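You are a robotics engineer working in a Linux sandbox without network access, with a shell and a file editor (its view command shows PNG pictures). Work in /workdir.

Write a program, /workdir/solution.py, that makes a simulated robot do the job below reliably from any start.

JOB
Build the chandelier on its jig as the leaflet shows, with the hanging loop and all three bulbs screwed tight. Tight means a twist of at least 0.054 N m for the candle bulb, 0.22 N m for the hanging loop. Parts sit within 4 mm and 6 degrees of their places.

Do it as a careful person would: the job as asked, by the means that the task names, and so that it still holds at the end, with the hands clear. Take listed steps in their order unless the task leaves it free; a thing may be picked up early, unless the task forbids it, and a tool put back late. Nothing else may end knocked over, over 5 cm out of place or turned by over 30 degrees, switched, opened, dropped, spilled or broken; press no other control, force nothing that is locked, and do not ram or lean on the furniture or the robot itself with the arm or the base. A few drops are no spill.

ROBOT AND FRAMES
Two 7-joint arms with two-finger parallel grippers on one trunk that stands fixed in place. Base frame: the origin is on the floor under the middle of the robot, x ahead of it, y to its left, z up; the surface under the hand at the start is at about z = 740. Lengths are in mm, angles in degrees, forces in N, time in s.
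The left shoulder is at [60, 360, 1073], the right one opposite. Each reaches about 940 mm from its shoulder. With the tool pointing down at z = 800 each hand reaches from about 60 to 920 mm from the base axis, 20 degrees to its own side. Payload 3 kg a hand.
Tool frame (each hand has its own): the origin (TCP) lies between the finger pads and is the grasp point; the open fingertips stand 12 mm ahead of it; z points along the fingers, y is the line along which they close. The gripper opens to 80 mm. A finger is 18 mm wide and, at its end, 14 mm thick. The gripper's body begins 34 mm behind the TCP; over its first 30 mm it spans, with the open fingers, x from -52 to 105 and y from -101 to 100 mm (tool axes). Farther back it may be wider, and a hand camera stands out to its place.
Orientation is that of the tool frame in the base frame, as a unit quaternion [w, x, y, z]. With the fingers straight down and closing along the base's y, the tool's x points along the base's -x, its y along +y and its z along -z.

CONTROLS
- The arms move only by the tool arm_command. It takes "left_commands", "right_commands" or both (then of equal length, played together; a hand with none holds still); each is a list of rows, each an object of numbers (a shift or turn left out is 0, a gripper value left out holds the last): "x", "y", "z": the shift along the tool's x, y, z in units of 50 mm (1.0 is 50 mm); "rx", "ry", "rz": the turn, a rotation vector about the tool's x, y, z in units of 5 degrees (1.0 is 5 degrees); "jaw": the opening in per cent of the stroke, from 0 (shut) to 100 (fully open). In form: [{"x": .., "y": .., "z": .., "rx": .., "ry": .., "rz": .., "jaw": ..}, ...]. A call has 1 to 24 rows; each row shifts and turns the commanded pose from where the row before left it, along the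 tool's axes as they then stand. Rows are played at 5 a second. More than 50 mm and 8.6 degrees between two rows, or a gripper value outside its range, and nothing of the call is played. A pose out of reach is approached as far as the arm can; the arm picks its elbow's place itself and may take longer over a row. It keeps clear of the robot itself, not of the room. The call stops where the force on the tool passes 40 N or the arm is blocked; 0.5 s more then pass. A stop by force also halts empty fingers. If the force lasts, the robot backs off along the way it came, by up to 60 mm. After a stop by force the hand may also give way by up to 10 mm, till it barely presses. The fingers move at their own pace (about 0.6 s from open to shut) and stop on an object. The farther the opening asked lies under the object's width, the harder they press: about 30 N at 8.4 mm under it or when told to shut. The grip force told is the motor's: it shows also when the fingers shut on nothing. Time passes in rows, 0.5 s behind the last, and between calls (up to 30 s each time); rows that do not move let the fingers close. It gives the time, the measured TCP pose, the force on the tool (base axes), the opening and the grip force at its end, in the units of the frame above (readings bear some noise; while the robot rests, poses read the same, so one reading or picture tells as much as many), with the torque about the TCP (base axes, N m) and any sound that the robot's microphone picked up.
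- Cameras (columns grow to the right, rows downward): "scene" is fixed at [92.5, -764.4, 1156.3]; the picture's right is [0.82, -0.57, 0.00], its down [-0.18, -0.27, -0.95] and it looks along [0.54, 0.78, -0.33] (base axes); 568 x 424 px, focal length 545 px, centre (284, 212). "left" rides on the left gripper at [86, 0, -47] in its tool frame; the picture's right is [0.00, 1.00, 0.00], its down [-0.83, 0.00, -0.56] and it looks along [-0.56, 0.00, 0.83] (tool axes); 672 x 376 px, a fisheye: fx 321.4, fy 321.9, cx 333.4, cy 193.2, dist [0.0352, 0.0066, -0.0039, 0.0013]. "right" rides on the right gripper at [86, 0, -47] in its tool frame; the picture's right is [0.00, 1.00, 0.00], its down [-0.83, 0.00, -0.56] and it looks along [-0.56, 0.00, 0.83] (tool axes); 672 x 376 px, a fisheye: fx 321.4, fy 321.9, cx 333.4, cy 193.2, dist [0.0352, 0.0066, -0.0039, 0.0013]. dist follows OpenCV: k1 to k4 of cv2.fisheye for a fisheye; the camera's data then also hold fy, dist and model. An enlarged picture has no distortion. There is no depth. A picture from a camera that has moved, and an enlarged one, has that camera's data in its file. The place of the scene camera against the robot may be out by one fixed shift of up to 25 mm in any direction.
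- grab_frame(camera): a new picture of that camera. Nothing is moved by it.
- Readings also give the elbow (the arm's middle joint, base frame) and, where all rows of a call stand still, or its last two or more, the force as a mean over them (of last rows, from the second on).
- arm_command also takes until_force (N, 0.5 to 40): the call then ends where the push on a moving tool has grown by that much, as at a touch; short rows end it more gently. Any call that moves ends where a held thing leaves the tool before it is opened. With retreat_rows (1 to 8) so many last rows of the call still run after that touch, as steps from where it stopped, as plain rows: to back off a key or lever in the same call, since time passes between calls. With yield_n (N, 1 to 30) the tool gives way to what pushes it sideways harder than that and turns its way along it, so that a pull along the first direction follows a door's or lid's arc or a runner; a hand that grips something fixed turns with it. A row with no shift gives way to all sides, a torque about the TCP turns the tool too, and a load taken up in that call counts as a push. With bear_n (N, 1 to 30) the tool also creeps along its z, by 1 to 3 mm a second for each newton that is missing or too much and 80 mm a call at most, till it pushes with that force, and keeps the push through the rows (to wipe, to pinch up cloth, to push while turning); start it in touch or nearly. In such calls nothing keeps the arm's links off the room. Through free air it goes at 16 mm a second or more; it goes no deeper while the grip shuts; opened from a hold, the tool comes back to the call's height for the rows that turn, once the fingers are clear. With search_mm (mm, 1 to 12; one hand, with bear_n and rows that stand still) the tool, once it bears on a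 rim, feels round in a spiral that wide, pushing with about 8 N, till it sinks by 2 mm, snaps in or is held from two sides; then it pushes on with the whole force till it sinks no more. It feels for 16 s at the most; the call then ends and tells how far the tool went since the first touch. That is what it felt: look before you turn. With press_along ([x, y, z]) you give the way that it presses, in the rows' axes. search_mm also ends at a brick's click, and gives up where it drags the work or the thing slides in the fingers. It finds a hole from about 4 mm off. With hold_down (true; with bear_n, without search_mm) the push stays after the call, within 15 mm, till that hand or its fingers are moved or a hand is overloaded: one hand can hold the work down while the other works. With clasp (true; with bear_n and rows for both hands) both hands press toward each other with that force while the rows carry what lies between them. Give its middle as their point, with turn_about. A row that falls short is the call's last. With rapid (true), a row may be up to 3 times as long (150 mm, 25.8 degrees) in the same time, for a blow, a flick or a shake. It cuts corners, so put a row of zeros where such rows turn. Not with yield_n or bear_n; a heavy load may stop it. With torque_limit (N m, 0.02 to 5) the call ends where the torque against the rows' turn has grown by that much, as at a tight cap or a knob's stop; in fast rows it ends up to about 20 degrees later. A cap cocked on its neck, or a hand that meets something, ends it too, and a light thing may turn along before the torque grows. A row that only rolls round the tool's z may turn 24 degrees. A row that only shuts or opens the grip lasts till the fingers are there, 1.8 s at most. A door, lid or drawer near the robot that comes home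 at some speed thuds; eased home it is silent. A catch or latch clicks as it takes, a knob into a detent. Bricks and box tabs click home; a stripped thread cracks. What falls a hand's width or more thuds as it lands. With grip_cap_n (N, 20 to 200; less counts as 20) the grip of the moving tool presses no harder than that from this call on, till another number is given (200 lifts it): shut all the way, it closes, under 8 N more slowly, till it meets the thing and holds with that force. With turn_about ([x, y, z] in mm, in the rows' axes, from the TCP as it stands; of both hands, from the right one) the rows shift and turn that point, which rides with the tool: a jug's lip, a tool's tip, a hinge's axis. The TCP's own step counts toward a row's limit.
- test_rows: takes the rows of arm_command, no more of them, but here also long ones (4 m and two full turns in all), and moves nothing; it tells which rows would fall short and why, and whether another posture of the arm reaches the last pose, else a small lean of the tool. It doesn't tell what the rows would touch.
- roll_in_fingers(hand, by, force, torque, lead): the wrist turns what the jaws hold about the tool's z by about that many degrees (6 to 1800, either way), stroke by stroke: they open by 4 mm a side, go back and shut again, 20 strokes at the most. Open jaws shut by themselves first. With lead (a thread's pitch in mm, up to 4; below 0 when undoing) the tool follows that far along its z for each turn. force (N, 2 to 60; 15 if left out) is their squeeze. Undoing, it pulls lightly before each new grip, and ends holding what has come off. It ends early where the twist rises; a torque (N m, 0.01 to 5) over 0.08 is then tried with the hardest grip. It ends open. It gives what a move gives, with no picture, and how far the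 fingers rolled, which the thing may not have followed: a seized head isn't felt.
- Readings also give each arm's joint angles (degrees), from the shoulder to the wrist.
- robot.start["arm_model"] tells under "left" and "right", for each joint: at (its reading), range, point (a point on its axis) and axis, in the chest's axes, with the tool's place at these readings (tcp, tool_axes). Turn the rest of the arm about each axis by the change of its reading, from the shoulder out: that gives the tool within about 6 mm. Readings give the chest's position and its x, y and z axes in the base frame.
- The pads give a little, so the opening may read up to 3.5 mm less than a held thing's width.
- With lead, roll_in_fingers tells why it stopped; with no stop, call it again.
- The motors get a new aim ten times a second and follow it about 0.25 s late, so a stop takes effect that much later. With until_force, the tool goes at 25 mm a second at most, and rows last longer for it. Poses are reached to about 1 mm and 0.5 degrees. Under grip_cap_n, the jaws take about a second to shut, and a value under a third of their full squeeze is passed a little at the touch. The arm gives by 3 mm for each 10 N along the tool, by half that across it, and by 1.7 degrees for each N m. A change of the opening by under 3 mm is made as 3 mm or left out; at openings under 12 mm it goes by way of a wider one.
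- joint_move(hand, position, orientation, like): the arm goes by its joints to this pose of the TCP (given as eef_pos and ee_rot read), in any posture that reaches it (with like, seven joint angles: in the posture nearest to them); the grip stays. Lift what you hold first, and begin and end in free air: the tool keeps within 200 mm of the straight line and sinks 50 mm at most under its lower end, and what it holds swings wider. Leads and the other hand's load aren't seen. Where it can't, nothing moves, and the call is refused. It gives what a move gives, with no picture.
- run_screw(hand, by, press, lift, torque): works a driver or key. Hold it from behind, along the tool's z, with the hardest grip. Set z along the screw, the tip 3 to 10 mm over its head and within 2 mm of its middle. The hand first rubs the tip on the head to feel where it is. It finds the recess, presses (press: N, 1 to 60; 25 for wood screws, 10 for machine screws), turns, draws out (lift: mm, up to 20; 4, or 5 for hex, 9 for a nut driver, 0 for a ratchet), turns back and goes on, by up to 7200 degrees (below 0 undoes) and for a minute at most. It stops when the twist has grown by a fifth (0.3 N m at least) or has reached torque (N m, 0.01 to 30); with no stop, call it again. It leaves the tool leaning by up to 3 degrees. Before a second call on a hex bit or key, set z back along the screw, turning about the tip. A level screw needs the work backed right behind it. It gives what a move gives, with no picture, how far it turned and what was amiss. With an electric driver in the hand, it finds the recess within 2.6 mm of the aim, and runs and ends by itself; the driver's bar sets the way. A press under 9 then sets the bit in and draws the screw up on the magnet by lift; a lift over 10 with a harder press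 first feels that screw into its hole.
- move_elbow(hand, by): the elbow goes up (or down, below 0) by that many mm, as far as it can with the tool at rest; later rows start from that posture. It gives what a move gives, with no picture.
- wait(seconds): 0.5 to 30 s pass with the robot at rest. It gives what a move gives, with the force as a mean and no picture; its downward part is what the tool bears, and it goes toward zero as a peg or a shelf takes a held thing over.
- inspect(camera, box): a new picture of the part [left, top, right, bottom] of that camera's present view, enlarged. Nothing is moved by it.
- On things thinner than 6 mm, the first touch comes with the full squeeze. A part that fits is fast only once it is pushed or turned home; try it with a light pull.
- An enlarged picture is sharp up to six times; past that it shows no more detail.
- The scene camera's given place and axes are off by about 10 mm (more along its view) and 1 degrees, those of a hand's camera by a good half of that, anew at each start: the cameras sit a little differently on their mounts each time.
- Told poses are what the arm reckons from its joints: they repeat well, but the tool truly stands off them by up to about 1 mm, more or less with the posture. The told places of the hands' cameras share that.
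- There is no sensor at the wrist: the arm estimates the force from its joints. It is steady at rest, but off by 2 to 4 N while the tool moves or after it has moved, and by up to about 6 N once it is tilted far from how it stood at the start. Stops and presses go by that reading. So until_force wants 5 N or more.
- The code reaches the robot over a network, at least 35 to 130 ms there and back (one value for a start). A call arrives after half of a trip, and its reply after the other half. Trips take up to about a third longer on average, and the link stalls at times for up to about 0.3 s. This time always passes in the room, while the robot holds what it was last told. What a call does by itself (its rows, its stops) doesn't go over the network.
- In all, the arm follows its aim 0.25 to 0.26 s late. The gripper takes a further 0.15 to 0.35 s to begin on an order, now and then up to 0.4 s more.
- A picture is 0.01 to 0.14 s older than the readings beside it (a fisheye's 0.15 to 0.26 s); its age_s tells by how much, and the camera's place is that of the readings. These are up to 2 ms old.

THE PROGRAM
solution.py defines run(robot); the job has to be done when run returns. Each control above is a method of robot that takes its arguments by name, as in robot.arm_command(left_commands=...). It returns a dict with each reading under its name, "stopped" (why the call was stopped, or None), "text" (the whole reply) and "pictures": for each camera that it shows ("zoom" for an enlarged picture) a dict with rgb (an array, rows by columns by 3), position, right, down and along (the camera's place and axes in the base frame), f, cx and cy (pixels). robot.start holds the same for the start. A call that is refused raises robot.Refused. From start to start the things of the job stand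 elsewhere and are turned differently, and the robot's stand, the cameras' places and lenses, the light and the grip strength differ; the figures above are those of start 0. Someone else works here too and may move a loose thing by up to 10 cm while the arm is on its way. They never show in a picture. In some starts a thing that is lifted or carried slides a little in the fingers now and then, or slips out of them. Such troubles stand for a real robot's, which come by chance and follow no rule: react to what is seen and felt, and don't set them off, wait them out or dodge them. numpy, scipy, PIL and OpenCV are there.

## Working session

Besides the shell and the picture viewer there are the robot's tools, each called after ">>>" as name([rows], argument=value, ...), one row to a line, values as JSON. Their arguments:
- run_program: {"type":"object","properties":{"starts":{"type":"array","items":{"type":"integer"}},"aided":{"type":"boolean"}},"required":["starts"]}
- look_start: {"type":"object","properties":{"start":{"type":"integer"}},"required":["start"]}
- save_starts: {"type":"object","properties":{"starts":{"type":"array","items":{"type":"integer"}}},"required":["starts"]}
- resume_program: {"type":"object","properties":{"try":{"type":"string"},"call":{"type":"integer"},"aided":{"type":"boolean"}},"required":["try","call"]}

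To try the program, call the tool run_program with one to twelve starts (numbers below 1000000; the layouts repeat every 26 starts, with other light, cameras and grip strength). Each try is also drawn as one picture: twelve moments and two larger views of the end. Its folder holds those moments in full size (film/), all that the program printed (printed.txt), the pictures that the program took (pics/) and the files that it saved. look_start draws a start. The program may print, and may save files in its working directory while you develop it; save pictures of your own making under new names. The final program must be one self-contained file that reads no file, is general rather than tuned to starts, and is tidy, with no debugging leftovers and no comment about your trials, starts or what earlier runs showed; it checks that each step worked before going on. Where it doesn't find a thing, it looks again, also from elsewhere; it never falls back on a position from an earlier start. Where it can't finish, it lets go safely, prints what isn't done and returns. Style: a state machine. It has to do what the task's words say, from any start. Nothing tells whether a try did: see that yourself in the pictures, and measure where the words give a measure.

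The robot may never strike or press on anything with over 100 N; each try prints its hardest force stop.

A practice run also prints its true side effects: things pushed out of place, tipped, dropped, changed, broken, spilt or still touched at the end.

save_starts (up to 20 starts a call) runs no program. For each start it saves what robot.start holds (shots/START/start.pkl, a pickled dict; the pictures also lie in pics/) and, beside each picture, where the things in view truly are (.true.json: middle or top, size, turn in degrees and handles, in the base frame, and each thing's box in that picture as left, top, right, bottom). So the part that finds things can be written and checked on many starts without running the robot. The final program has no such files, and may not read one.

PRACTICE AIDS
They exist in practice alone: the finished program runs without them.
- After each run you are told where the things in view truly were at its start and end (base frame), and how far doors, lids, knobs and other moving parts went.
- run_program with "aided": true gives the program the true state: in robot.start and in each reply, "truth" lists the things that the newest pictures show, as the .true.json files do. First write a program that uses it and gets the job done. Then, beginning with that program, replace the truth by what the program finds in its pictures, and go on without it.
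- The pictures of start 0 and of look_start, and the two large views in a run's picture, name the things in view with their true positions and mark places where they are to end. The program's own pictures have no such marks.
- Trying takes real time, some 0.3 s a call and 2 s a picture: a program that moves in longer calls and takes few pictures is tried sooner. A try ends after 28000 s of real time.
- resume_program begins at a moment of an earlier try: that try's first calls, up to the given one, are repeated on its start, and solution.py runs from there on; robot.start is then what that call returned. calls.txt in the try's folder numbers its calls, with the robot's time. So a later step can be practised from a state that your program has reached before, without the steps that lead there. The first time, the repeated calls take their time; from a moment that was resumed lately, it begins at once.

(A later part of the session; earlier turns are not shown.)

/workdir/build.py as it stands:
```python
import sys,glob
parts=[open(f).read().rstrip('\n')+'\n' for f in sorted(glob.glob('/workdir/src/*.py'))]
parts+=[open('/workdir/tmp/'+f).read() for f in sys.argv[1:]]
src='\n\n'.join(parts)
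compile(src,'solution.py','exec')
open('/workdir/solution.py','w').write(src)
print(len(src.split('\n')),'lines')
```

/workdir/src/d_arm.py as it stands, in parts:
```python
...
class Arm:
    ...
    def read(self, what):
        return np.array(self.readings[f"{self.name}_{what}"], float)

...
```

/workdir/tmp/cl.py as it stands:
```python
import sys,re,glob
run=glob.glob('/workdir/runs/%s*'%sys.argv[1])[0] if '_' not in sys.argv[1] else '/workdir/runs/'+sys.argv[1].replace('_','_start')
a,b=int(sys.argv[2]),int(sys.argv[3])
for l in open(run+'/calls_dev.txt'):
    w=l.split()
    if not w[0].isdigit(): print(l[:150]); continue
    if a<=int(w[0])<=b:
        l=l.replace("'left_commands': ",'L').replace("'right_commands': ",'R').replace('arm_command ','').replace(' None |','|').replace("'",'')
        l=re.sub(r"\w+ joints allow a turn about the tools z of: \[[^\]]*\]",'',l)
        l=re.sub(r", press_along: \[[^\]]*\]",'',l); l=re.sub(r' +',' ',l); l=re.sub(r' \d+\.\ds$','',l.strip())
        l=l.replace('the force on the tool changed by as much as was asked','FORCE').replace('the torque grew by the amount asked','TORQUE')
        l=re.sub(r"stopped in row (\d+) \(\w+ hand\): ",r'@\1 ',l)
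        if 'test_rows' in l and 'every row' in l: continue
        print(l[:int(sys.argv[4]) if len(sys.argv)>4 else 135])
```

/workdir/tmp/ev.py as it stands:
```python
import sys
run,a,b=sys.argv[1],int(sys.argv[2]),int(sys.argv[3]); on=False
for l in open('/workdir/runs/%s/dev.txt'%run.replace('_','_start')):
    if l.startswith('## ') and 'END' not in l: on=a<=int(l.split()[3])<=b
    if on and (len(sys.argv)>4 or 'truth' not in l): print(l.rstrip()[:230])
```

```bash
cd /workdir && cat src/j_screwing.py src/k_machine.py
```

```text
# ---------------------------------------------------------------------------------------------
# Screwing
# ---------------------------------------------------------------------------------------------

# A thread: its pitch, the twist (N m) to read for it to be surely tight and the one to aim at,
# degrees for each row, and where to grip the part and how wide to open round it.
Thread = namedtuple("Thread", "pitch tight aim swing hold opening")
THREADS = {"bulb": Thread(2.5, 0.19, 0.28, 8, Hold(42, 32), 48),
           "loop": Thread(1.4, 0.3, 0.42, 6, Hold(44, 6), 46)}
MOST_STROKES = 70


class Crank:
    """Turns a part on its thread, stroke by stroke, within the sweep that the hand has room for.

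    The hand starts at the sweep's beginning, with the part in its fingers or between them.
    The twist's reading has an offset, which shows whenever the fingers open after a stroke.
    """

    def __init__(self, shop, arm, seat):
        self.arm, self.seat, self.part, self.thread = arm, seat, seat.part, THREADS[seat.kind]
        self.rotation, self.angle, self.turned = arm.aim.R, 0.0, 0.0
        self.offsets, self.borne, self.gained = [], [], [0.0]
        tools = [arm.aim.turned(rot_z(azimuth), self.part.pose.p) for azimuth in AZIMUTHS]
        costs = Scene(shop, shop.standing(), seat).around.crowding(arm, tools, hand_surface(50))
        steps = max(2, free_turns(np.r_[0, 0, 0, costs[3:]])[0])
        while steps > 2 and not arm.reaches(tools[1:steps + 1]):
            steps -= 1
        self.sweep = 10.0 * steps

    def turn(self, angle, **options):
        """Turns the gripped part clockwise, following the thread; returns why it was stopped."""
        arm, start, lead = self.arm, self.arm.aim, self.thread.pitch / 360
        steps = np.linspace(0, angle, math.ceil(angle / self.thread.swing - 0.01) + 1)[1:]
        poses = [start.turned(rot_z(-step), self.part.pose.p).shifted(-UP * lead * step)
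                 for step in steps]
        before = bearing(arm.pose.R[:, 0])
        stopped = arm.feel(*poses, swing=8.5, **options)
        short = (angle - before + bearing(arm.pose.R[:, 0]) + 60) % 360 - 60
        self.angle, self.turned = self.angle + angle - short, self.turned + angle - short
        sunk = min(lead * self.turned, self.seat.thread)
        self.part.pose = Pose((*self.part.pose.p[:2], self.seat.goal.p[2] - sunk),
                              rot_z(short - angle) @ self.part.pose.R)
        if "torque" not in stopped if stopped else short > 5:
            raise StepFailed(f"the {self.part.kind} could not be turned: {stopped or 'out of reach'}")
        return stopped

    def twist(self):
        """The twist on the part; it reads true only after a clockwise turn."""
        return self.arm.read("moment")[2] - np.median(self.offsets or [0])

    def nip_up(self):
        """Turns on in small steps while the twist rises; tells whether it has risen."""
        twists = [self.twist()]
        while sum(twists[-2:]) < 2 * self.thread.aim and len(twists) < 14:
            if self.angle > self.sweep + 6:
                break
            if len(twists) > 6 and max(twists[-3:]) < 0.15:
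                return False
            self.turn(2)
            twists.append(self.twist())
        return True

    def stroke(self):
        """Turns to the end of the sweep, or until the part has come to bear."""
        step = 4
        while self.sweep - self.angle > 3:
            stopped = self.turn(min(self.sweep - self.angle, step), torque_limit=0.25)
            if (stopped or self.twist() > 0.2) and self.nip_up():
                break
            step = 24 * self.thread.swing

    def release(self):
        """Opens the fingers; the twist falls by as much as the part has borne."""
        arm, before = self.arm, self.arm.read("moment")[2]
        arm.jaw(self.thread.opening)
        arm.load = arm.grip = None
        self.offsets.append(arm.read("moment")[2])
        self.borne.append(before - self.offsets[-1])
        self.gained.append(self.turned)

    def is_tight(self):
        """Whether the part has borne the twist twice running, and has hardly turned any more."""
        firm = sum(twist > self.thread.tight for twist in self.borne[-2:])
        return firm == 2 and self.gained[-1] - self.gained[-2] < min(45, self.sweep - 3)

    def is_hopeless(self):
        turns = self.seat.thread / self.thread.pitch
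        return self.turned > 360 * (turns + 2) or len(self.borne) > MOST_STROKES

    def grip(self):
        if not self.arm.shut_on(self.thread.hold.width):
            raise StepFailed(f"the fingers did not get the {self.part.kind}")

    def turn_back(self):
        """Takes the open hand back: for a bulb all the way, for the loop to its flat sides."""
        arm, start = self.arm, 0.0
        if self.part.kind == "loop":
            start = (bearing(self.rotation[:, 1]) - bearing(self.part.pose.R[:, 0])) % 180
        if start > self.sweep - 10:
            raise StepFailed(f"there is no room to turn the {self.part.kind}")
        centre = self.part.pose(UP * self.thread.hold.height)
        angles = np.linspace(self.angle, start, math.ceil(abs(self.angle - start) / 8) + 2)
        arm.move(*(Pose(centre, rot_z(-angle) @ self.rotation) for angle in angles), swing=8.5)
        home_in(arm, arm.aim, UP, [0])
        self.angle = start


def hover_over(shop, seat):
    """Brings an open hand over a part that stands on its thread; returns that arm."""
    scene = Scene(shop, shop.standing(), seat)
    choice, arm = min(((scene.seating(arm, top_grip(seat.kind, 0, tilt)), arm)
                       for arm, tilt in product(shop.arms, (0, 10))), key=lambda pair: pair[0].cost)
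    if not np.isfinite(choice.cost):
        raise StepFailed(f"no hand can get at the {seat.kind}")
    arm.trying = choice.tool
    shop.set_opening(arm, THREADS[seat.kind].opening)
    shop.travel(arm, choice.tool.shifted(UP * 55))
    return arm


def sight_on_thread(shop, arm, seat, play):
    """Measures a part that stands on its thread; tells whether it was seen."""
    fit = sight(shop, arm, seat.part, [2, 2, play, 1, 1, 10 if seat.kind == "loop" else 0], 8)
    if fit.score > SEEN:
        seat.part.pose = seat.upright(fit.pose)
    return fit.score > SEEN


def reach_round(arm, seat):
    tool = Pose(seat.part.pose(UP * THREADS[seat.kind].hold.height), arm.aim.R)
    if arm.feel(tool, shift=5, until_force=10):
        raise StepFailed(f"the fingers met something on the way to the {seat.kind}")


def screw_tight(shop, seat):
    """Screws the part down on its seat until it is tight; returns the arm that did it."""
    thread, arm = THREADS[seat.kind], shop.holder()
    if arm is None:
        arm = hover_over(shop, seat)
        if not sight_on_thread(shop, arm, seat, 4):
            raise PartLost(seat.part)
        reach_round(arm, seat)
    try:
        crank = Crank(shop, arm, seat)
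        if arm.load:
            arm.feel(arm.aim.shifted(-UP))
            crank.turn(min(crank.sweep, 120), torque_limit=0.6)
            crank.release()
        while not crank.is_tight():
            if crank.is_hopeless():
                raise StepFailed(f"the {seat.kind} does not come tight")
            crank.turn_back()
            crank.grip()
            crank.stroke()
            crank.release()
        return arm
    finally:
        let_go(shop, arm, seat.part, thread.opening)


def true_up(shop, seat):
    """Screwing swings a chandelier arm within its play; this takes it back by its bulb."""
    arm, peg = hover_over(shop, seat), seat.base.pose((-ARM_SPAN, 0, 0))
    for extra in (0.4, 0.8, 1.2):
        if not sight_on_thread(shop, arm, seat, 0.5):
            break
        error = wrap(bearing(seat.home - peg) - bearing(seat.part.pose.p - peg))
        if abs(error) < 0.8:
            break
        reach_round(arm, seat)
        try:
            arm.jaw(0)
            home_in(arm, arm.pose.turned(rot_z(error + np.sign(error) * extra), peg), UP, [0, 0])
        finally:
            let_go(shop, arm, seat.part, THREADS[seat.kind].opening)
    arm.trying = None
# ---------------------------------------------------------------------------------------------
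# The job
# ---------------------------------------------------------------------------------------------

class State(Enum):
    FIND_JIG = auto()
    CALIBRATE = auto()
    SURVEY = auto()
    PLAN = auto()
    FETCH = auto()
    HAND_OVER = auto()
    PUT_ASIDE = auto()
    INSERT = auto()
    SCREW = auto()
    TRUE_UP = auto()
    RECOVER = auto()
    PUT_BACK = auto()
    SEARCH = auto()
    FINISH = auto()
    GIVE_UP = auto()
    END = auto()


class Builder:
    """The state machine. Each state is the method of its name, which returns the next state."""
    SURVEYS = ((0, 180), (60, 150), (-60, 210))
    MOST_FAILURES, MOST_TRIES = 12, 3

    def __init__(self, robot):
        self.robot = robot
        self.shop = Workshop(robot)
        self.planner = Planner(self.shop)
        self.views = []
        self.seat = self.move = self.origin = self.failed = self.trouble = None
        self.lost = self.lost_at = None
        self.failures = self.tries = self.surveys = 0

    def run(self):
        state = State.FIND_JIG
        while state is not State.END:
            try:
                state = getattr(self, state.name.lower())()
            except (StepFailed, self.robot.Refused) as failure:
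                self.failed, self.trouble = state, failure
                self.failures += 1
                state = State.RECOVER if self.failures < self.MOST_FAILURES else State.GIVE_UP
            except CannotFinish as reason:
                self.trouble, state = reason, State.GIVE_UP

    def find_jig(self):
        find_jig(self.shop)
        return State.CALIBRATE

    def calibrate(self):
        for arm in self.shop.arms[::-1]:
            if not arm.calibrated:
                self.views += calibrate(self.shop, arm)
                self.views += overview(self.shop, arm, *self.SURVEYS[0])
        return State.SURVEY

    def survey(self):
        """Finds all parts that are not known; each further round looks from other places."""
        shop = self.shop
        if not self.views:
            for arm in shop.arms:
                self.views += overview(shop, arm, *self.SURVEYS[self.surveys])
        missing = take_stock(shop, self.views, bool(shop.seats or self.surveys))
        if shop.seats:
            missing = take_fallen(shop, self.views, missing, self.lost_at, 450)
        self.views, self.surveys = [], self.surveys + 1
        if missing and self.surveys < len(self.SURVEYS):
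            return State.SURVEY
        if missing := [kind for kind in missing if kind not in FIXTURES]:
            raise CannotFinish("not found: " + ", ".join(missing))
        if not shop.seats:
            shop.lay_out()
        self.surveys = 0
        return State.PLAN

    def plan(self):
        self.seat, self.tries = self.shop.next_seat(), 0
        if self.seat is None:
            return State.FINISH
        if self.seat.part:
            return State.SCREW
        self.move = self.planner.next_plan(self.seat)
        return State.FETCH

    def fetch(self):
        move = self.move
        move.arm.trying, self.origin = move.tool, move.part.pose
        fetch(self.shop, move)
        move.arm.trying = None
        return self.onward()

    def onward(self):
        if self.move.spot:
            return State.PUT_ASIDE
        return State.INSERT if self.shop.holder() is self.move.placer else State.HAND_OVER

    def hand_over(self):
        hand_over(self.shop, self.move.arm, self.move.grip)
        return State.INSERT

    def put_aside(self):
        put_down(self.shop, self.move.arm, self.move.hold, [self.move.spot], 30)
        return State.PLAN

    def insert(self):
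        arm, part, seat = self.move.placer, self.move.part, self.seat
        insert(self.shop, arm, seat)
        if seat.thread:
            seat.part = part
            return State.SCREW
        let_go(self.shop, arm, part, opening_for(TOP_HOLDS[part.kind]))
        self.confirm(arm, part)
        return State.PLAN

    def screw(self):
        self.confirm(screw_tight(self.shop, self.seat), self.seat.part)
        return State.TRUE_UP if self.shop.next_seat().kind == "shade" else State.PLAN

    def true_up(self):
        for seat in self.shop.seats:
            if seat.kind == "bulb":
                true_up(self.shop, seat)
        return State.PLAN

    def confirm(self, arm, part):
        check_seated(self.shop, arm, self.seat, part)
        self.seat.part, self.seat.done = part, True
        arm.trying, self.failures = None, 0

    def take_note(self):
        """After a failed step: notes what the hands still hold, and what not to try again."""
        self.shop.arms[0].settle()
        if isinstance(self.trouble, PartLost):
            self.lost = self.trouble.part
        for arm in self.shop.arms:
            arm.aim = arm.pose
            if arm.load and not arm.holds():
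                self.lost, arm.load.pose = arm.load, arm.pose * arm.grip
                arm.load = arm.grip = None
            if arm.trying and not self.lost:
                arm.failures.append(arm.trying)
            arm.trying = None

    def recover(self):
        self.take_note()
        if self.lost:
            return State.SEARCH
        if self.shop.holder():
            self.tries += 1
            return self.onward() if self.tries < self.MOST_TRIES else State.PUT_BACK
        if self.failed in (State.FIND_JIG, State.CALIBRATE, State.SURVEY):
            return self.failed
        return State.PLAN

    def put_back(self):
        shop, arm = self.shop, self.shop.holder()
        part, hold, origin = arm.load, self.move.hold, self.origin
        if arm is not self.move.arm:
            hold, origin = TOP_HOLDS[part.kind], Pose(origin(part.shape.middle))
        spots = [spot for _, spot in self.planner.spots(part, origin)]
        if part.kind == "arm" and origin is self.origin and is_upright(origin):
            spots = [origin]
        put_down(shop, arm, hold, spots, 180)
        return State.PLAN

    def search(self):
        """Looks for a lost part: on its seat, then round where it was last, then everywhere."""
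        shop, part, seat = self.shop, self.lost, self.seat
        self.lost_at = place = vec(*part.pose(part.shape.middle)[:2], TABLE)
        if part in shop.things:
            shop.things.remove(part)
        shop.unseat(part)
        views = look_round(shop, place)
        self.lost = None
        if part.kind == seat.kind and (found := find_on_seat(shop, seat, views)):
            shop.things.append(found)
            if seat.thread or seat.bears(found.pose):
                seat.part, seat.done = found, not seat.thread
        check_neighbours(shop, views, place)
        missing = take_fallen(shop, views, take_stock(shop, views, True, place), place, 200)
        return State.SURVEY if missing else State.PLAN

    def finish(self):
        for arm in self.shop.arms:
            self.shop.park(arm)
        print("The chandelier is built.")
        return State.END

    def give_up(self):
        for free_hand in (self.put_back, self.put_back, lambda: set_down_here(self.shop)):
            try:
                self.take_note()
                if self.shop.holder():
                    free_hand()
                for arm in self.shop.arms:
                    self.shop.park(arm)
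                break
            except (StepFailed, self.robot.Refused) as failure:
                print(f"While stopping: {failure}.")
        undone = [seat.kind for seat in self.shop.seats if not seat.done] or ["everything"]
        print(f"Stopped: {self.trouble}. Not done: {', '.join(undone)}.")
        return State.END


def run(robot):
    Builder(robot).run()
```

```bash
cd /workdir && python3 build.py dev.py full.py && cat tmp/dev.py tmp/full.py tmp/p1.py tmp/top.py; python3 -m pyflakes solution.py 2>&1 | head; ls tmp | tr '\n' ' '; nproc
```

```text
2750 lines

# ---- development harness ----
import pickle, os, time, traceback, sys
np.set_printoptions(suppress=True, precision=1, linewidth=200)
LOG = open('dev.txt', 'w') if __name__ != 'offline' else sys.stdout
def log(*a):
    print(*a, file=LOG); LOG.flush()
COUNT = [0]
TRUTH = {}
class Spy:
    def __init__(s, robot):
        s.r = robot; s.start = robot.start; s.Refused = robot.Refused; s.calls = open('calls_dev.txt', 'w')
    def __getattr__(s, name):
        def f(**k):
            t = time.time()
            try:
                r = getattr(s.r, name)(**k)
            except s.r.Refused as e:
                print('REFUSED', name, e, file=s.calls); s.calls.flush(); raise
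            COUNT[0] += 1
            h = k.get('hand') or k.get('camera') or ('left' if 'left_commands' in k else 'right')
            o = {a: (len(b) if a.endswith('commands') else b) for a, b in k.items()}
            if h + '_eef_pos' in r and name not in ('inspect', 'grab_frame', 'test_rows'):
                print(COUNT[0], '%.1f' % r['time'], name, o, 'p', np.array(r[h + '_eef_pos']), 'F', np.array(r[h + '_force']), 'M', r[h + '_moment'], 'w', r[h + '_grip_width'], r[h + '_finger_force'], r['stopped'], 'q', np.array(r[h + '_joint angles']).round().astype(int).tolist(), 'e', np.array(r[h + '_elbow']).round().astype(int).tolist(),
                      '|', ' '.join(l for l in r['text'].split('\n') if not l.startswith(('left_', 'right_', 'time', 'chest'))) [:400], '%.1fs' % (time.time() - t), file=s.calls)
            else:
                print(COUNT[0], name, o, r['text'][:200].replace('\n', ' ') if name == 'test_rows' else '', '%.1fs' % (time.time() - t), file=s.calls)
            s.calls.flush()
            if r.get('truth') is not None: TRUTH['now'] = r['truth']
            return r
        return f
_view = Arm.view
def _keep(self, data):
    v = _view(self, data)
    z = dict(data, hand=self.name, tool=(v.tool.p, v.tool.R), width=self.width, bias=self.bias, mount=(self.mount.p, self.mount.R), truth=TRUTH.get('now'), n=COUNT[0])
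    z['jpg'] = cv2.imencode('.png', z.pop('rgb')[:, :, ::-1])[1]
    os.makedirs('v', exist_ok=True) if False else None
    pickle.dump(z, open('v%04d.pkl' % COUNT[0], 'wb'))
    v.n = COUNT[0]
    return v
Arm.view = _keep
_fit = fit_shape
FITS = []
def fit_shape(shape, views, guess, spread, frame=None, others=(), search=0.0):
    f = _fit(shape, views, guess, spread, frame, others, search)
    name = next((k for k, s in SHAPES.items() if s is shape), '?')
    ns = [getattr(v, 'n', 0) for v in views]
    log('   fit', name, ns, 'at', f.pose.p, 'd', f.pose.p - guess.p, 'r', turn_of(f.pose.R @ guess.R.T), 'score %.2f' % f.score)
    FITS.append((name, ns, (guess.p, guess.R), (f.pose.p, f.pose.R), f.score))
    pickle.dump(FITS, open('fits.pkl', 'wb'))
    return f
def _state(self):
    s=self.shop
    return dict(things=[(t.kind,t.pose.p,t.pose.R) for t in s.things],seats=[(s.things.index(x.part) if x.part in s.things else None,x.done) for x in s.seats],
      arms=[((a.mount.p,a.mount.R),a.bias,a.parked,a.lane) for a in s.arms],area=s.area,call=COUNT[0]+BASE[0],start={k:v for k,v in START.items()})
BASE=[0]; START={}
def _wrap(name):
    f=getattr(Builder,name)
    def g(self):
        rd=self.shop.arms[0].readings
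        if name=='plan':
            pickle.dump(_state(self),open('st%04d.pkl'%(COUNT[0]+BASE[0]),'wb'))
        log('##',name,'call',COUNT[0]+BASE[0],'t',rd['time'],self.seat.kind if self.seat else '',('TROUBLE: %s'%self.trouble)[:260] if name in('recover','give_up') else '')
        if name=='recover': print('R',COUNT[0]+BASE[0],self.failed.name,self.seat.kind if self.seat else '',str(self.trouble)[:60])
        r=f(self)
        if name=='plan' and r is State.FETCH:
            p=self.move; log('   PLAN',p.part.kind,p.part.pose.p,p.arm.name,'az %.0f tilt %.0f'%(bearing(p.tool.R[:,0]),angle_between(p.tool.axis,-UP)),p.hold,p.placer.name,p.spot.p if p.spot else 'seat','%.1f'%p.cost)
        if name=='calibrate':
            for a in self.shop.arms: log('CAL',a.name,a.mount.p,turn_of(a.mount.R).round(2).tolist(),a.bias,self.shop.jig.pose.p)
        if name=='survey' and not os.path.exists('stock.pkl'): pickle.dump([(t.kind,t.pose.p,t.pose.R) for t in self.shop.things],open('stock.pkl','wb'))
        if name in('insert','screw','fetch','hand_over','put_aside'): tr(self.move.part.kind if self.move else self.seat.kind)
        return r
    setattr(Builder,name,g)
for _s in State:
    if _s is not State.END: _wrap(_s.name.lower())
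def tr(name):
    t=TRUTH.get('now') or []
    t=t['things'] if isinstance(t,dict) else t
    if t: log('   truth',[(x['centre'],x['yaw'],x['tilt']) for x in t if name in x['name']])
def run(robot):
    spy=Spy(robot); st=None
    if 'arm_model' not in robot.start or 'left' not in robot.start.get('pictures',{}) or robot.start['time']>0:
        st=pickle.load(open(open('/workdir/tmp/resume.txt').read().strip(),'rb'))
        spy.start=dict(robot.start,**st['start']); BASE[0]=COUNT[0]=st['call']; BASE[0]=0
    START.update(arm_model=spy.start['arm_model'],pictures={h:dict(spy.start['pictures'][h],rgb=np.zeros((376,672,0),np.uint8)) for h in HANDS})
    b=Builder(spy); s=b.shop
    try:
        if st:
            s.things=[Thing(k,Pose(p,R)) for k,p,R in st['things']]; s.jig=s.of_kind('jig')[0]; s.lay_out(); s.area=st['area']
            for x,(i,d) in zip(s.seats,st['seats']): x.part,x.done=(None if i is None else s.things[i]),d
            for a,(m,bias,parked,lane) in zip(s.arms,st['arms']): a.mount,a.bias,a.parked,a.lane,a.calibrated=Pose(*m),bias,parked,lane,True; a.aim=a.pose
            b.find_jig=lambda:State.PLAN
        b.run()
        log('## END',s.arms[0].readings['time'],time.process_time())
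    except Exception: log(traceback.format_exc()); print('EXC')
from top import *
import sys
class Fake: start=pickle.load(open('../shots/0/start.pkl','rb'))
def describe(t): return 'az %.0f tilt %.0f'%(bearing(t.R[:,0]),angle_between(t.axis,-UP))
def sim(s,verbose=False):
    shop=Workshop(Fake); T=stock(s); shop.set_jig(T[0].pose); shop.things=T; shop.jig=T[0]; shop.lay_out(); P=Planner(shop); t0=time.time(); out=[]; worst=0
    if 1:
        while seat:=shop.next_seat():
            t=time.time()
            try: p=P.next_plan(seat)
            except CannotFinish as e:
                print(s,'FAIL',e,[(x.pose.p,bearing(x.pose.axis)) for x in shop.loose() if x.kind==seat.kind],seat.goal.p,' '.join(out),flush=True); return shop
            worst=max(worst,time.time()-t)
            if verbose: print('  ',p.part.kind,p.part.pose.p,p.arm.name,describe(p.tool),'->',p.placer.name,p.spot.p if p.spot else describe(P.scene([p.part],seat).seating(p.placer,p.grip).tool),'cost %.1f'%p.cost,'%.1fs'%(time.time()-t))
            tl=round(angle_between(p.tool.axis,-UP))
            shop.unseat(p.part)
            if p.spot: p.part.pose=p.spot; out.append('(%s%s%d:%d)'%(p.part.kind,p.arm.name[0].upper(),tl,p.cost))
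            else: p.part.pose=seat.goal.shifted(-UP*seat.thread); seat.part=p.part; seat.done=True; out.append('%s%s%s:%d'%(p.part.kind[:3],p.arm.name[0].upper(),tl or '',p.cost))
    print(s,'OK %.0fs worst %.0f'%(time.time()-t0,worst),' '.join(out),flush=True); return shop
if __name__=='__main__':
    for s in sys.argv[1:]: sim(int(s),len(sys.argv)==2)
from lib import *
import sys
COL={'arm':(0,0,0),'cover':(60,60,60),'column':(0,0,200),'collar':(200,150,0),'loop':(200,0,0),'cup':(220,180,60),'sleeve':(0,160,0),'bulb':(255,0,255),'shade':(0,200,220),'hub':(120,80,40),'rack':(150,110,70),'strip':(170,130,90),'leaflet':(200,200,200)}
def topview(things,extra=(),scale=0.5,title=''):
    im=np.full((int(800*scale),int(1400*scale),3),255,np.uint8)
    def px(p): return (np.c_[(700-p[:,1]),(1000-p[:,0])]*scale).astype(int)
    for t in sorted(things,key=lambda t:t.kind not in('leaflet','rack','strip','hub')):
        u=px(t.surface(2.5)); ok=(u>=0).all(1)&(u<im.shape[1::-1]).all(1); im[u[ok,1],u[ok,0]]=COL.get(t.kind,(0,0,0))
    for c,col in extra:
        u=px(c); ok=(u>=0).all(1)&(u<im.shape[1::-1]).all(1); im[u[ok,1],u[ok,0]]=col
    cv2.putText(im,title,(3,14),0,0.5,(255,0,0),1)
    return im
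def stock(s):
    T=[Thing(k,Pose(p,R)) for k,p,R in pickle.load(open('/workdir/tmp/stock%d.pkl'%s,'rb'))]
    return T if T[0].kind=='jig' else [Thing('jig',T[0].pose)]+T
if __name__=='__main__':
    mont([topview(stock(s),title=str(s)) for s in (0,3,5,7,15,16,20,21)],2,'a.png')
def restore(run,n):
    st=pickle.load(open('/workdir/runs/%s/st%04d.pkl'%(run.replace('_','_start'),n),'rb'))
    class Fake: start=pickle.load(open('/workdir/shots/%d/start.pkl'%(int(run.split('_')[1])%26),'rb'))
    s=Workshop(Fake)
    s.things=[Thing(k,Pose(p,R)) for k,p,R in st['things']]; s.jig=s.of_kind('jig')[0]; s.lay_out(); s.area=st['area']
    for x,(i,d) in zip(s.seats,st['seats']): x.part,x.done=(None if i is None else s.things[i]),d
    for a,(m,bias,parked,lane) in zip(s.arms,st['arms']): a.mount,a.bias,a.parked,a.lane,a.calibrated=Pose(*m),bias,parked,lane,True
    return s
python3.13: No module named pyflakes
a.png a.txt a0.png a15.png b.png b.txt base.py c.png cal0.pkl cal1.py cal2.py cal3.py cal4.pkl cal4.py cal5.py cl.py dev.py e1.py e2.py e3.py e4.py e5.py ev.py fk.py full.py g1.py g2.py g3.py grid.py ik1.py jigs.pkl lib.py m.png m.py mon.txt mont.py o1.txt o2.txt opt.py p1.py p2.py pe.py ph.py pq.py prof ps.py q1.py q2.py q20.py q21.py q22.py q23.py q24.py q25.py q25b.py q26.py q3.py q4.py q5.py q6.py q7.py q8.py resume.txt s0.bak scenes.png sf.py show.py stats.py stock0.pkl stock1.pkl stock10.pkl stock11.pkl stock12.pkl stock13.pkl stock14.pkl stock15.pkl stock16.pkl stock17.pkl stock18.pkl stock19.pkl stock2.pkl stock20.pkl stock21.pkl stock22.pkl stock23.pkl stock3.pkl stock4.pkl stock5.pkl stock6.pkl stock7.pkl stock8.pkl stock9.pkl sub.py sv.py t1.py t10.py t11.py t12.py t13.py t2.py t3.py t4.py t5.py t6.py t7.py t8.py t9.py top.py u1.py u2.py u3.py u4.py u5.py vw.py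 x0.py x1.py x2.py x3.py x4.py x5.py x6.py 2
```

```bash
cd /workdir/tmp && cat lib.py; cat > lint.py <<'EOF'
import ast,sys,re,builtins,glob
src='\n\n'.join(open(f).read() for f in sorted(glob.glob('/workdir/src/*.py')))
t=ast.parse(src)
defs=set()
for n in ast.walk(t):
    if isinstance(n,(ast.FunctionDef,ast.ClassDef)): defs.add(n.name)
for n in t.body:
    if isinstance(n,ast.Assign):
        for x in ast.walk(n):
            if isinstance(x,ast.Name) and isinstance(x.ctx,ast.Store): defs.add(x.id)
    if isinstance(n,(ast.Import,ast.ImportFrom)):
        for a in n.names: defs.add(a.asname or a.name)
for d in sorted(defs):
    if len(re.findall(r'\b%s\b'%d,src))<2 and not d.startswith('__'): print('unused',d)
stored={x.id for x in ast.walk(t) if isinstance(x,ast.Name) and isinstance(x.ctx,ast.Store)}|{a.arg for a in ast.walk(t) if isinstance(a,ast.arg)}|{h.name for h in ast.walk(t) if isinstance(h,ast.ExceptHandler)}
for x in ast.walk(t):
    if isinstance(x,ast.Name) and isinstance(x.ctx,ast.Load) and x.id not in stored|defs|set(dir(builtins)): print('undefined',x.id,x.lineno)
# locals unused / undefined per function
import symtable
def walk(tab,glob_):
    for c in tab.get_children():
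        for s in c.get_symbols():
            if s.is_global() and s.is_referenced() and s.get_name() not in glob_ and not hasattr(builtins,s.get_name()): print('undefined global',s.get_name(),'in',c.get_name())
        if c.get_type()=='function' or str(c.get_type()).lower().endswith('function'):
            free=set()
            def fr(k):
                for cc in k.get_children():
                    free.update(s.get_name() for s in cc.get_symbols() if s.is_free()); fr(cc)
            fr(c)
            for s in c.get_symbols():
                if s.is_local() and not s.is_referenced() and s.get_name() not in free and s.get_name() not in('_','self'): print('unused local',s.get_name(),'in',c.get_name())
        walk(c,glob_)
top=symtable.symtable(src,'x','exec'); walk(top,{s.get_name() for s in top.get_symbols() if s.is_assigned() or s.is_imported() or s.is_namespace()})
for f in sorted(glob.glob('/workdir/src/*.py')):
    for i,l in enumerate(open(f),1):
        if len(l.rstrip('\n'))>100 and len(sys.argv)>1: print(f[13:],i,len(l)-1)
EOF
python3 lint.py; (python3 p1.py 21 11 0 > o1.txt 2>&1 &  python3 p1.py 3 5 7 > o2.txt 2>&1; wait); cat o1.txt o2.txt
```

```text
import glob,pickle,time
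exec(''.join(open(f).read() for f in sorted(glob.glob('/workdir/src/[a-y]_*.py'))))
np.set_printoptions(suppress=True,precision=2,linewidth=180)
from vw import load,mont
def mkview(z,cal=None):
    m=small_pose(np.zeros(6) if cal is None else cal[z['hand']])
    return View(z,m,Pose(*z['tool']),z['width'],np.zeros(3))
def overlay(v,items,size=None,gamma=0.7):
    im=(255*(v.rgb/255.)**gamma).astype(np.uint8)
    s=(size or im.shape[1])/im.shape[1]
    im=cv2.resize(im,None,fx=s,fy=s,interpolation=cv2.INTER_AREA if s<1 else cv2.INTER_CUBIC)
    for it in items:
        shape,pose=it[:2]
        pts,n=visible_outline(shape,pose,v,it[2] if len(it)>2 else (),1.5)
        for u in (v.project(pose(pts))+0.5)*s-0.5: cv2.circle(im,(int(round(u[0])),int(round(u[1]))),0,(255,0,255),-1); cv2.circle(im,(int(round(u[0]))+1,int(round(u[1]))),0,(255,0,255),-1)
    return im
def label(im,t): 
    im=np.ascontiguousarray(im); cv2.putText(im,t,(3,14),0,0.5,(255,255,0),1); return im
unused finish
unused give_up
unused put_aside
unused recover
unused screw
unused local spacing in rim
unused local .0 in genexpr
unused local edge in fingers
unused local .0 in genexpr
unused local red in lambda
unused local bright in lambda
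unused local red in lambda
unused local bright in lambda
unused local yellow in lambda
unused local red in lambda
unused local .0 in genexpr
unused local .0 in genexpr
unused local .0 in genexpr
unused local .0 in genexpr
unused local .0 in genexpr
unused local .0 in genexpr
unused local .0 in genexpr
unused local points in cells
unused local .0 in genexpr
unused local readings in __init__
unused local .0 in genexpr
unused local .0 in genexpr
unused local kind in of_kind
unused local without in standing
unused local held in standing
unused local .0 in genexpr
unused local .0 in genexpr
unused local .0 in genexpr
unused local .0 in genexpr
unused local .0 in genexpr
unused local width in pad_marks
unused local .0 in genexpr
unused local .0 in genexpr
unused local .0 in genexpr
unused local .0 in genexpr
unused local tipped in turned_round
unused local pose in spun
unused local .0 in genexpr
unused local .0 in genexpr
unused local .0 in genexpr
unused local centre in ways_to_lie
unused local heights in ways_to_lie
unused local yaw in ways_to_lie
unused local .0 in genexpr
unused local look in find_fallen
unused local ceiling in find_fallen
unused local under in side_grasps
unused local centre in setting
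unused local .0 in genexpr
unused local .0 in genexpr
unused local part in seats_for
unused local .0 in genexpr
unused local .0 in genexpr
unused local waiting in putting_aside
unused local .0 in genexpr
unused local relief in meeting_pose
unused local rotation in meeting_pose
unused local arm in meeting_pose
unused local hand in meeting_pose
unused local back in meeting_pose
unused local .0 in genexpr
unused local start in turn
unused local .0 in genexpr
unused local .0 in genexpr
unused local .0 in genexpr
21 OK 7s worst 2 (loopR12:9) armR10:3 armL:2 armL:2 covL45:12 colR:3 colR10:3 looR:3 cupR10:4 cupL20:5 cupL:8 sleL:2 sleL10:4 sleL30:7 bulR:4 bulR24:13 (shadeR0:10) bulR:6 shaL:2 shaL10:3 shaR10:3
11 OK 7s worst 1 (cupR10:14) (sleeveR0:11) armL:3 armR:2 armL:2 covR45:12 colL10:4 colR:1 (sleeveR0:11) looR12:11 cupR10:4 cupR:3 cupL10:4 sleL:2 sleR:2 sleR10:7 bulR:4 bulL12:8 bulR12:9 shaR:1 shaR:1 shaR10:3
0 OK 6s worst 2 (loopR0:12) (shadeR0:10) armL:2 armL:3 armL:2 covR45:12 colL10:3 colR:2 looR:3 cupL10:4 cupL10:4 cupL20:9 sleL:2 sleL:2 sleL20:4 bulR:4 bulR:6 bulR12:9 shaL:1 shaR:1 shaR20:11
3 OK 10s worst 3 (coverR0:22) (sleeveL10:10) (bulbL27:29) armL:4 armL:2 armL:3 covR45:12 colR10:4 colR:2 looR12:7 cupL10:6 cupR:3 cupL:4 sleL10:3 sleL:2 sleL10:3 bulR:7 bulL:6 (shadeR20:11) bulR:8 shaL10:3 shaR:1 shaL10:4
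5 OK 9s worst 2 (coverR0:20) armL10:6 armL:2 armL:2 covR45:12 colL:3 colR30:7 looL:3 cupR30:10 cupL:3 cupL:4 sleL10:4 sleL10:3 sleL30:7 bulR:11 bulR:6 (shadeR0:5) (bulbR15:13) bulR:6 shaR10:4 shaR:1 shaR10:3
7 OK 11s worst 5 (cupR20:14) (columnR0:11) armL10:3 armL:2 armL:2 covL45:12 colR:3 colR10:4 (loopR12:23) looR:4 cupR10:4 cupL10:4 cupR10:4 sleL:2 sleR10:4 sleR20:4 bulR:4 bulR:6 bulR12:8 shaR:1 shaR:1 shaR30:6
```

>>> run_program(starts=[73,37], aided=true)

```text
start 73: the program ran to its end; ended at 2317 s after 1602 calls; force stops 0; side effects: none; picture: runs/042_start73/film.png
truly, at the start (base frame, mm): chandelier arm middle [517.0, 60.0, 803.0], turned -180.0 degrees; brass cup middle [335.0, 286.0, 747.0], turned 180.0 degrees; candle sleeve middle [345.0, -19.0, 765.0], turned 98.0 degrees; glass shade middle [566.0, -436.0, 795.0], turned 14.0 degrees; chandelier arm middle [517.0, 130.0, 803.0], turned -180.0 degrees; brass cup middle [537.0, -24.0, 747.0], turned 173.0 degrees; candle sleeve middle [288.0, -68.0, 765.0], turned 146.0 degrees; glass shade middle [290.0, -318.0, 795.0], turned 117.0 degrees; chandelier arm middle [517.0, 200.0, 803.0], turned -180.0 degrees; brass cup middle [266.0, 110.0, 747.0], turned 140.0 degrees; candle sleeve middle [469.0, -12.0, 765.0], turned 179.0 degrees; glass shade middle [393.0, -372.0, 795.0], turned -70.0 degrees; hub cover middle [320.0, -190.0, 755.0], turned -43.0 degrees; stem column middle [754.0, -217.0, 777.0], turned 146.0 degrees; brass collar middle [393.0, -462.0, 752.0], turned 144.0 degrees; candle bulb middle [599.0, -301.0, 757.0], turned -14.0 degrees
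truly, at the end (base frame, mm): chandelier arm middle [537.0, -152.0, 818.0], turned -2.0 degrees; brass cup middle [404.0, -40.0, 825.0], turned 156.0 degrees; candle sleeve middle [394.0, -254.0, 847.0], turned 95.0 degrees; glass shade middle [585.0, -155.0, 876.0], turned -46.0 degrees; chandelier arm middle [424.0, -82.0, 819.0], turned 117.0 degrees; brass cup middle [394.0, -255.0, 824.0], turned -107.0 degrees; candle sleeve middle [584.0, -154.0, 846.0], turned -68.0 degrees; glass shade middle [290.0, -318.0, 795.0], turned 117.0 degrees; chandelier arm middle [419.0, -215.0, 818.0], turned -123.0 degrees; brass cup middle [584.0, -155.0, 824.0], turned -161.0 degrees; candle sleeve middle [403.0, -40.0, 847.0], turned 177.0 degrees; glass shade middle [405.0, -40.0, 877.0], turned 29.0 degrees; hub cover middle [460.0, -150.0, 827.0], turned 35.0 degrees; stem column middle [460.0, -150.0, 879.0], turned 75.0 degrees; brass collar middle [460.0, -150.0, 929.0], turned -167.0 degrees; candle bulb middle [393.0, -255.0, 892.0], turned -96.0 degrees
R 838 FETCH sleeve no way for the left arm
R 1179 HAND_OVER bulb the right arm did not get through: stopped in row 5 (right h
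R 1323 TRUE_UP bulb the left arm did not get through: stopped in row 12 (left ha
R 1326 FETCH shade the left arm did not get through: stopped in row 5 (left han
R 1329 FETCH shade the left arm did not get through: stopped in row 4 (left han
R 1335 FETCH shade it found no way there; nothing moved
R 1339 FETCH shade it found no way there; nothing moved
R 1343 FETCH shade it found no way there; nothing moved
R 1348 FETCH shade it found no way there; nothing moved
R 1356 FETCH shade the left arm did not get through: stopped in row 9 (left han
R 1359 FETCH shade the left arm did not get through: stopped in row 4 (left han
R 1375 FETCH shade there is no room for the hand at the shade
R 1394 FETCH shade it found no way there; nothing moved
R 1473 FETCH shade it found no way there; nothing moved
R 1487 FETCH shade no way for the left arm
R 1490 FETCH shade no way for the left arm
R 1498 FETCH shade it found no way there; nothing moved
R 1503 FETCH shade it found no way there; nothing moved
R 1519 FETCH shade no way for the left arm
R 1529 FETCH shade the left arm did not get through: out of reach
R 1556 FETCH shade no way for the left arm
R 1563 FETCH shade it found no way there; nothing moved
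R 1567 FETCH shade it found no way there; nothing moved
R 1571 FETCH shade it found no way there; nothing moved
While stopping: the left arm did not get through: stopped in row 9 (left hand): the arm was blocked; the commanded pose is now the measured one.
Stopped: it found no way there; nothing moved. Not done: shade.

start 37: the program ran to its end; ended at 1671 s after 1153 calls; force stops 0; side effects: lamp bulb2 on the floor; picture: runs/042_start37/film.png
truly, at the start (base frame, mm): chandelier arm middle [567.0, 110.0, 803.0], turned -180.0 degrees; brass cup middle [664.0, -37.0, 747.0], turned 20.0 degrees; candle sleeve middle [510.0, 28.0, 765.0], turned 47.0 degrees; glass shade middle [741.0, -523.0, 795.0], turned -136.0 degrees; chandelier arm middle [567.0, 180.0, 803.0], turned -180.0 degrees; brass cup middle [376.0, 108.0, 747.0], turned 34.0 degrees; candle sleeve middle [494.0, -217.0, 765.0], turned -19.0 degrees; glass shade middle [388.0, -470.0, 795.0], turned -43.0 degrees; chandelier arm middle [567.0, 250.0, 803.0], turned -180.0 degrees; brass cup middle [402.0, 332.0, 747.0], turned 89.0 degrees; candle sleeve middle [710.0, 41.0, 765.0], turned -109.0 degrees; glass shade middle [599.0, -257.0, 795.0], turned -36.0 degrees; hub cover middle [363.0, -131.0, 755.0], turned -138.0 degrees; stem column middle [411.0, -336.0, 777.0], turned 166.0 degrees; brass collar middle [748.0, -381.0, 752.0], turned 111.0 degrees; candle bulb middle [625.0, -504.0, 756.0], turned -97.0 degrees
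truly, at the end (base frame, mm): chandelier arm middle [472.0, -32.0, 818.0], turned 119.0 degrees; brass cup middle [446.0, -205.0, 825.0], turned -20.0 degrees; candle sleeve middle [446.0, -206.0, 847.0], turned 46.0 degrees; glass shade middle [741.0, -523.0, 795.0], turned -136.0 degrees; chandelier arm middle [470.0, -166.0, 819.0], turned -121.0 degrees; brass cup middle [634.0, -103.0, 824.0], turned 4.0 degrees; candle sleeve middle [449.0, 8.0, 847.0], turned 1.0 degrees; glass shade middle [388.0, -470.0, 795.0], turned -43.0 degrees; chandelier arm middle [587.0, -102.0, 818.0], turned -2.0 degrees; brass cup middle [450.0, 9.0, 824.0], turned 39.0 degrees; candle sleeve middle [634.0, -104.0, 847.0], turned 21.0 degrees; glass shade middle [599.0, -257.0, 795.0], turned -36.0 degrees; hub cover middle [511.0, -100.0, 827.0], turned -120.0 degrees; stem column middle [510.0, -99.0, 879.0], turned 176.0 degrees; brass collar middle [510.0, -99.0, 929.0], turned 46.0 degrees; candle bulb middle [635.0, -104.0, 892.0], turned 93.0 degrees
R 669 FETCH cup the cup is not where it should be
R 1042 HAND_OVER bulb the left wrist has flipped over
R 1051 HAND_OVER bulb it found no way there; nothing moved
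R 1058 HAND_OVER bulb it found no way there; nothing moved
R 1064 PUT_BACK bulb it found no way there; nothing moved
R 1070 PUT_BACK bulb it found no way there; nothing moved
R 1076 PUT_BACK bulb it found no way there; nothing moved
R 1082 PUT_BACK bulb it found no way there; nothing moved
R 1088 PUT_BACK bulb it found no way there; nothing moved
R 1094 PUT_BACK bulb it found no way there; nothing moved
R 1100 PUT_BACK bulb it found no way there; nothing moved
R 1106 PUT_BACK bulb it found no way there; nothing moved
While stopping: it found no way there; nothing moved.
While stopping: it found no way there; nothing moved.
Stopped: it found no way there; nothing moved. Not done: bulb, bulb, shade, shade, shade.
```

```bash
cd /workdir/tmp; python3 ev.py 042_73 815 850 | grep -v "^   fit"; python3 cl.py 042_73 826 842 330
```

```text
## plan call 831 t 1216.0 sleeve
   PLAN sleeve [343.5 -19.7 740.1] left az 140 tilt 30 Hold(height=42, width=25, aside=0) left seat 8.4
## fetch call 831 t 1216.0 sleeve
## recover call 838 t 1228.0 sleeve TROUBLE: no way for the left arm
## plan call 839 t 1229.4 sleeve
   PLAN sleeve [343.5 -19.7 740.1] left az 170 tilt 20 Hold(height=42, width=25, aside=0) left seat 9.9
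## fetch call 839 t 1229.4 sleeve
826 1211.5 {R7, until_force: 5} p [400.8 -39.5 876.4] F [-1.3 -0.5 0.5] M [-0.28, 0.09, -0.05] w 23.9 38.2 @2 FORCE; the commanded pose now lies on the rows line, as far along as the tool got q [41, 14, 4, 129, -8, 56, -10] e [175, -252, 1359] | @2 FORCE; the commanded pose now lies on the rows line, as far along as the tool got
827 1212.5 {R7, until_force: 5} p [400.8 -39.5 876.4] F [-1. -0.2 -0.2] M [-0.39, 0.12, 0.02] w 23.9 37.6 @2 FORCE; the commanded pose now lies on the rows line, as far along as the tool got q [41, 14, 4, 129, -8, 56, -10] e [175, -252, 1359] | @2 FORCE; the commanded pose now lies on the rows line, as far along as the tool got
828 1213.5 {R7, until_force: 5} p [400.8 -39.5 876.4] F [-0.2 -1. 1.4] M [-0.24, 0.3, -0.14] w 23.9 37.7 @2 FORCE; the commanded pose now lies on the rows line, as far along as the tool got q [41, 14, 4, 129, -8, 56, -10] e [175, -252, 1359] | @2 FORCE; the commanded pose now lies on the rows line, as far along as the tool got
829 1214.6 {R1} p [400.8 -39.5 876.3] F [-0.2 -0.6 0.5] M [-0.22, 0.29, -0.15] w 42.9 0.0 None q [41, 14, 4, 129, -8, 56, -10] e [175, -252, 1359] |
830 1216.0 {R4} p [400.7 -39.5 902.8] F [-0.5 -0.1 -0.1] M [-0.36, 0.23, -0.13] w 42.9 0.1 None q [41, 11, 4, 129, -7, 60, -10] e [163, -263, 1367] |
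831 inspect {camera: right, box: [263, 188, 384, 346]}
833 1219.9 {R14} p [ 399.6 -343.6 1015.1] F [-1.5 1.2 0.6] M [-0.35, -0.07, 0.06] w 42.9 0.0 None q [20, -31, -14, 156, -16, 61, -11] e [-21, -411, 1385] |
834 1222.8 {R12} p [ 399.6 -620.2 1079.1] F [-1.6 -0.5 -0.5] M [-0.17, 0.02, -0.06] w 42.9 0.1 None q [3, -27, -37, 139, -18, 64, -23] e [-20, -415, 1385] |
835 1224.2 joint_move {hand: right, position: [399.6, -620.2, 1079.1], orientation: [-0.00199999500001875, 0.0, 0.9999975000093749, -0.000999997500009375], like: [-17.387952758330258, -22.253871960132695, -18.6, 139.46233920538302, -8.07599593374327, 62.001397913974365, -30.855649767850426]} p [ 400.1 -619.9 1079. ] F [-1. -0.6 
836 1225.5 joint_move {hand: right, position: [399.6, -620.2, 1079.1], orientation: [-0.00199999500001875, 0.0, 0.9999975000093749, -0.000999997500009375], like: [-37.407828183513786, -21.059457386175808, 4.605741650695258e-21, 139.58190636272317, -0.2160478942672381, 61.49686302497649, -37.286825699365465]} p [ 399.8 -620.2 107
837 1227.2 {R6} p [ 399.9 -620.1 1079.3] F [-1.8 -0.3 -0.1] M [-0.35, -0.01, 0.0] w 42.9 0.0 None q [-36, -21, -1, 140, -1, 62, -37] e [30, -340, 1398] |
838 1228.0 {L1} p [ 401.2 321.6 1079.9] F [ 0.8 -1.3 -1.9] M [0.18, 0.01, 0.16] w 42.9 0.1 None q [6, -38, 0, 152, 0, 65, 6] e [-67, 374, 1374] |
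839 1229.4 wait {seconds: 0.5} p [ 399.9 -620.1 1079.3] F [-1.8 -0.3 -0.1] M [-0.34, -0.01, -0.01] w 42.9 0.0 None q [-36, -21, -1, 140, -1, 62, -37] e [30, -340, 1398] |
840 1230.4 {L1} p [ 401.2 321.6 1079.9] F [ 0.8 -1.3 -1.9] M [0.18, 0.02, 0.16] w 42.9 0.0 None q [6, -38, 0, 152, 0, 65, 6] e [-67, 374, 1374] |
842 1234.0 {L14} p [449.4 92.2 951.2] F [ 2.2 -0.9 -0.7] M [0.18, 0.31, 0.08] w 42.9 0.1 None q [15, -6, 20, 148, -6, 28, 35] e [97, 321, 1395] |
REFUSED joint_move it found no way there; nothing moved

REFUSED joint_move it found no way there; nothing moved

REFUSED joint_move it found no way there; nothing moved

REFUSED joint_move it found no way there; nothing moved

REFUSED joint_move it found no way there; nothing moved

REFUSED joint_move it found no way there; nothing moved

REFUSED joint_move it found no way there; nothing moved

REFUSED joint_move it found no way there; nothing moved

REFUSED joint_move it found no way there; nothing moved

REFUSED joint_move it found no way there; nothing moved

REFUSED joint_move it found no way there; nothing moved

REFUSED joint_move it found no way there; nothing moved
```

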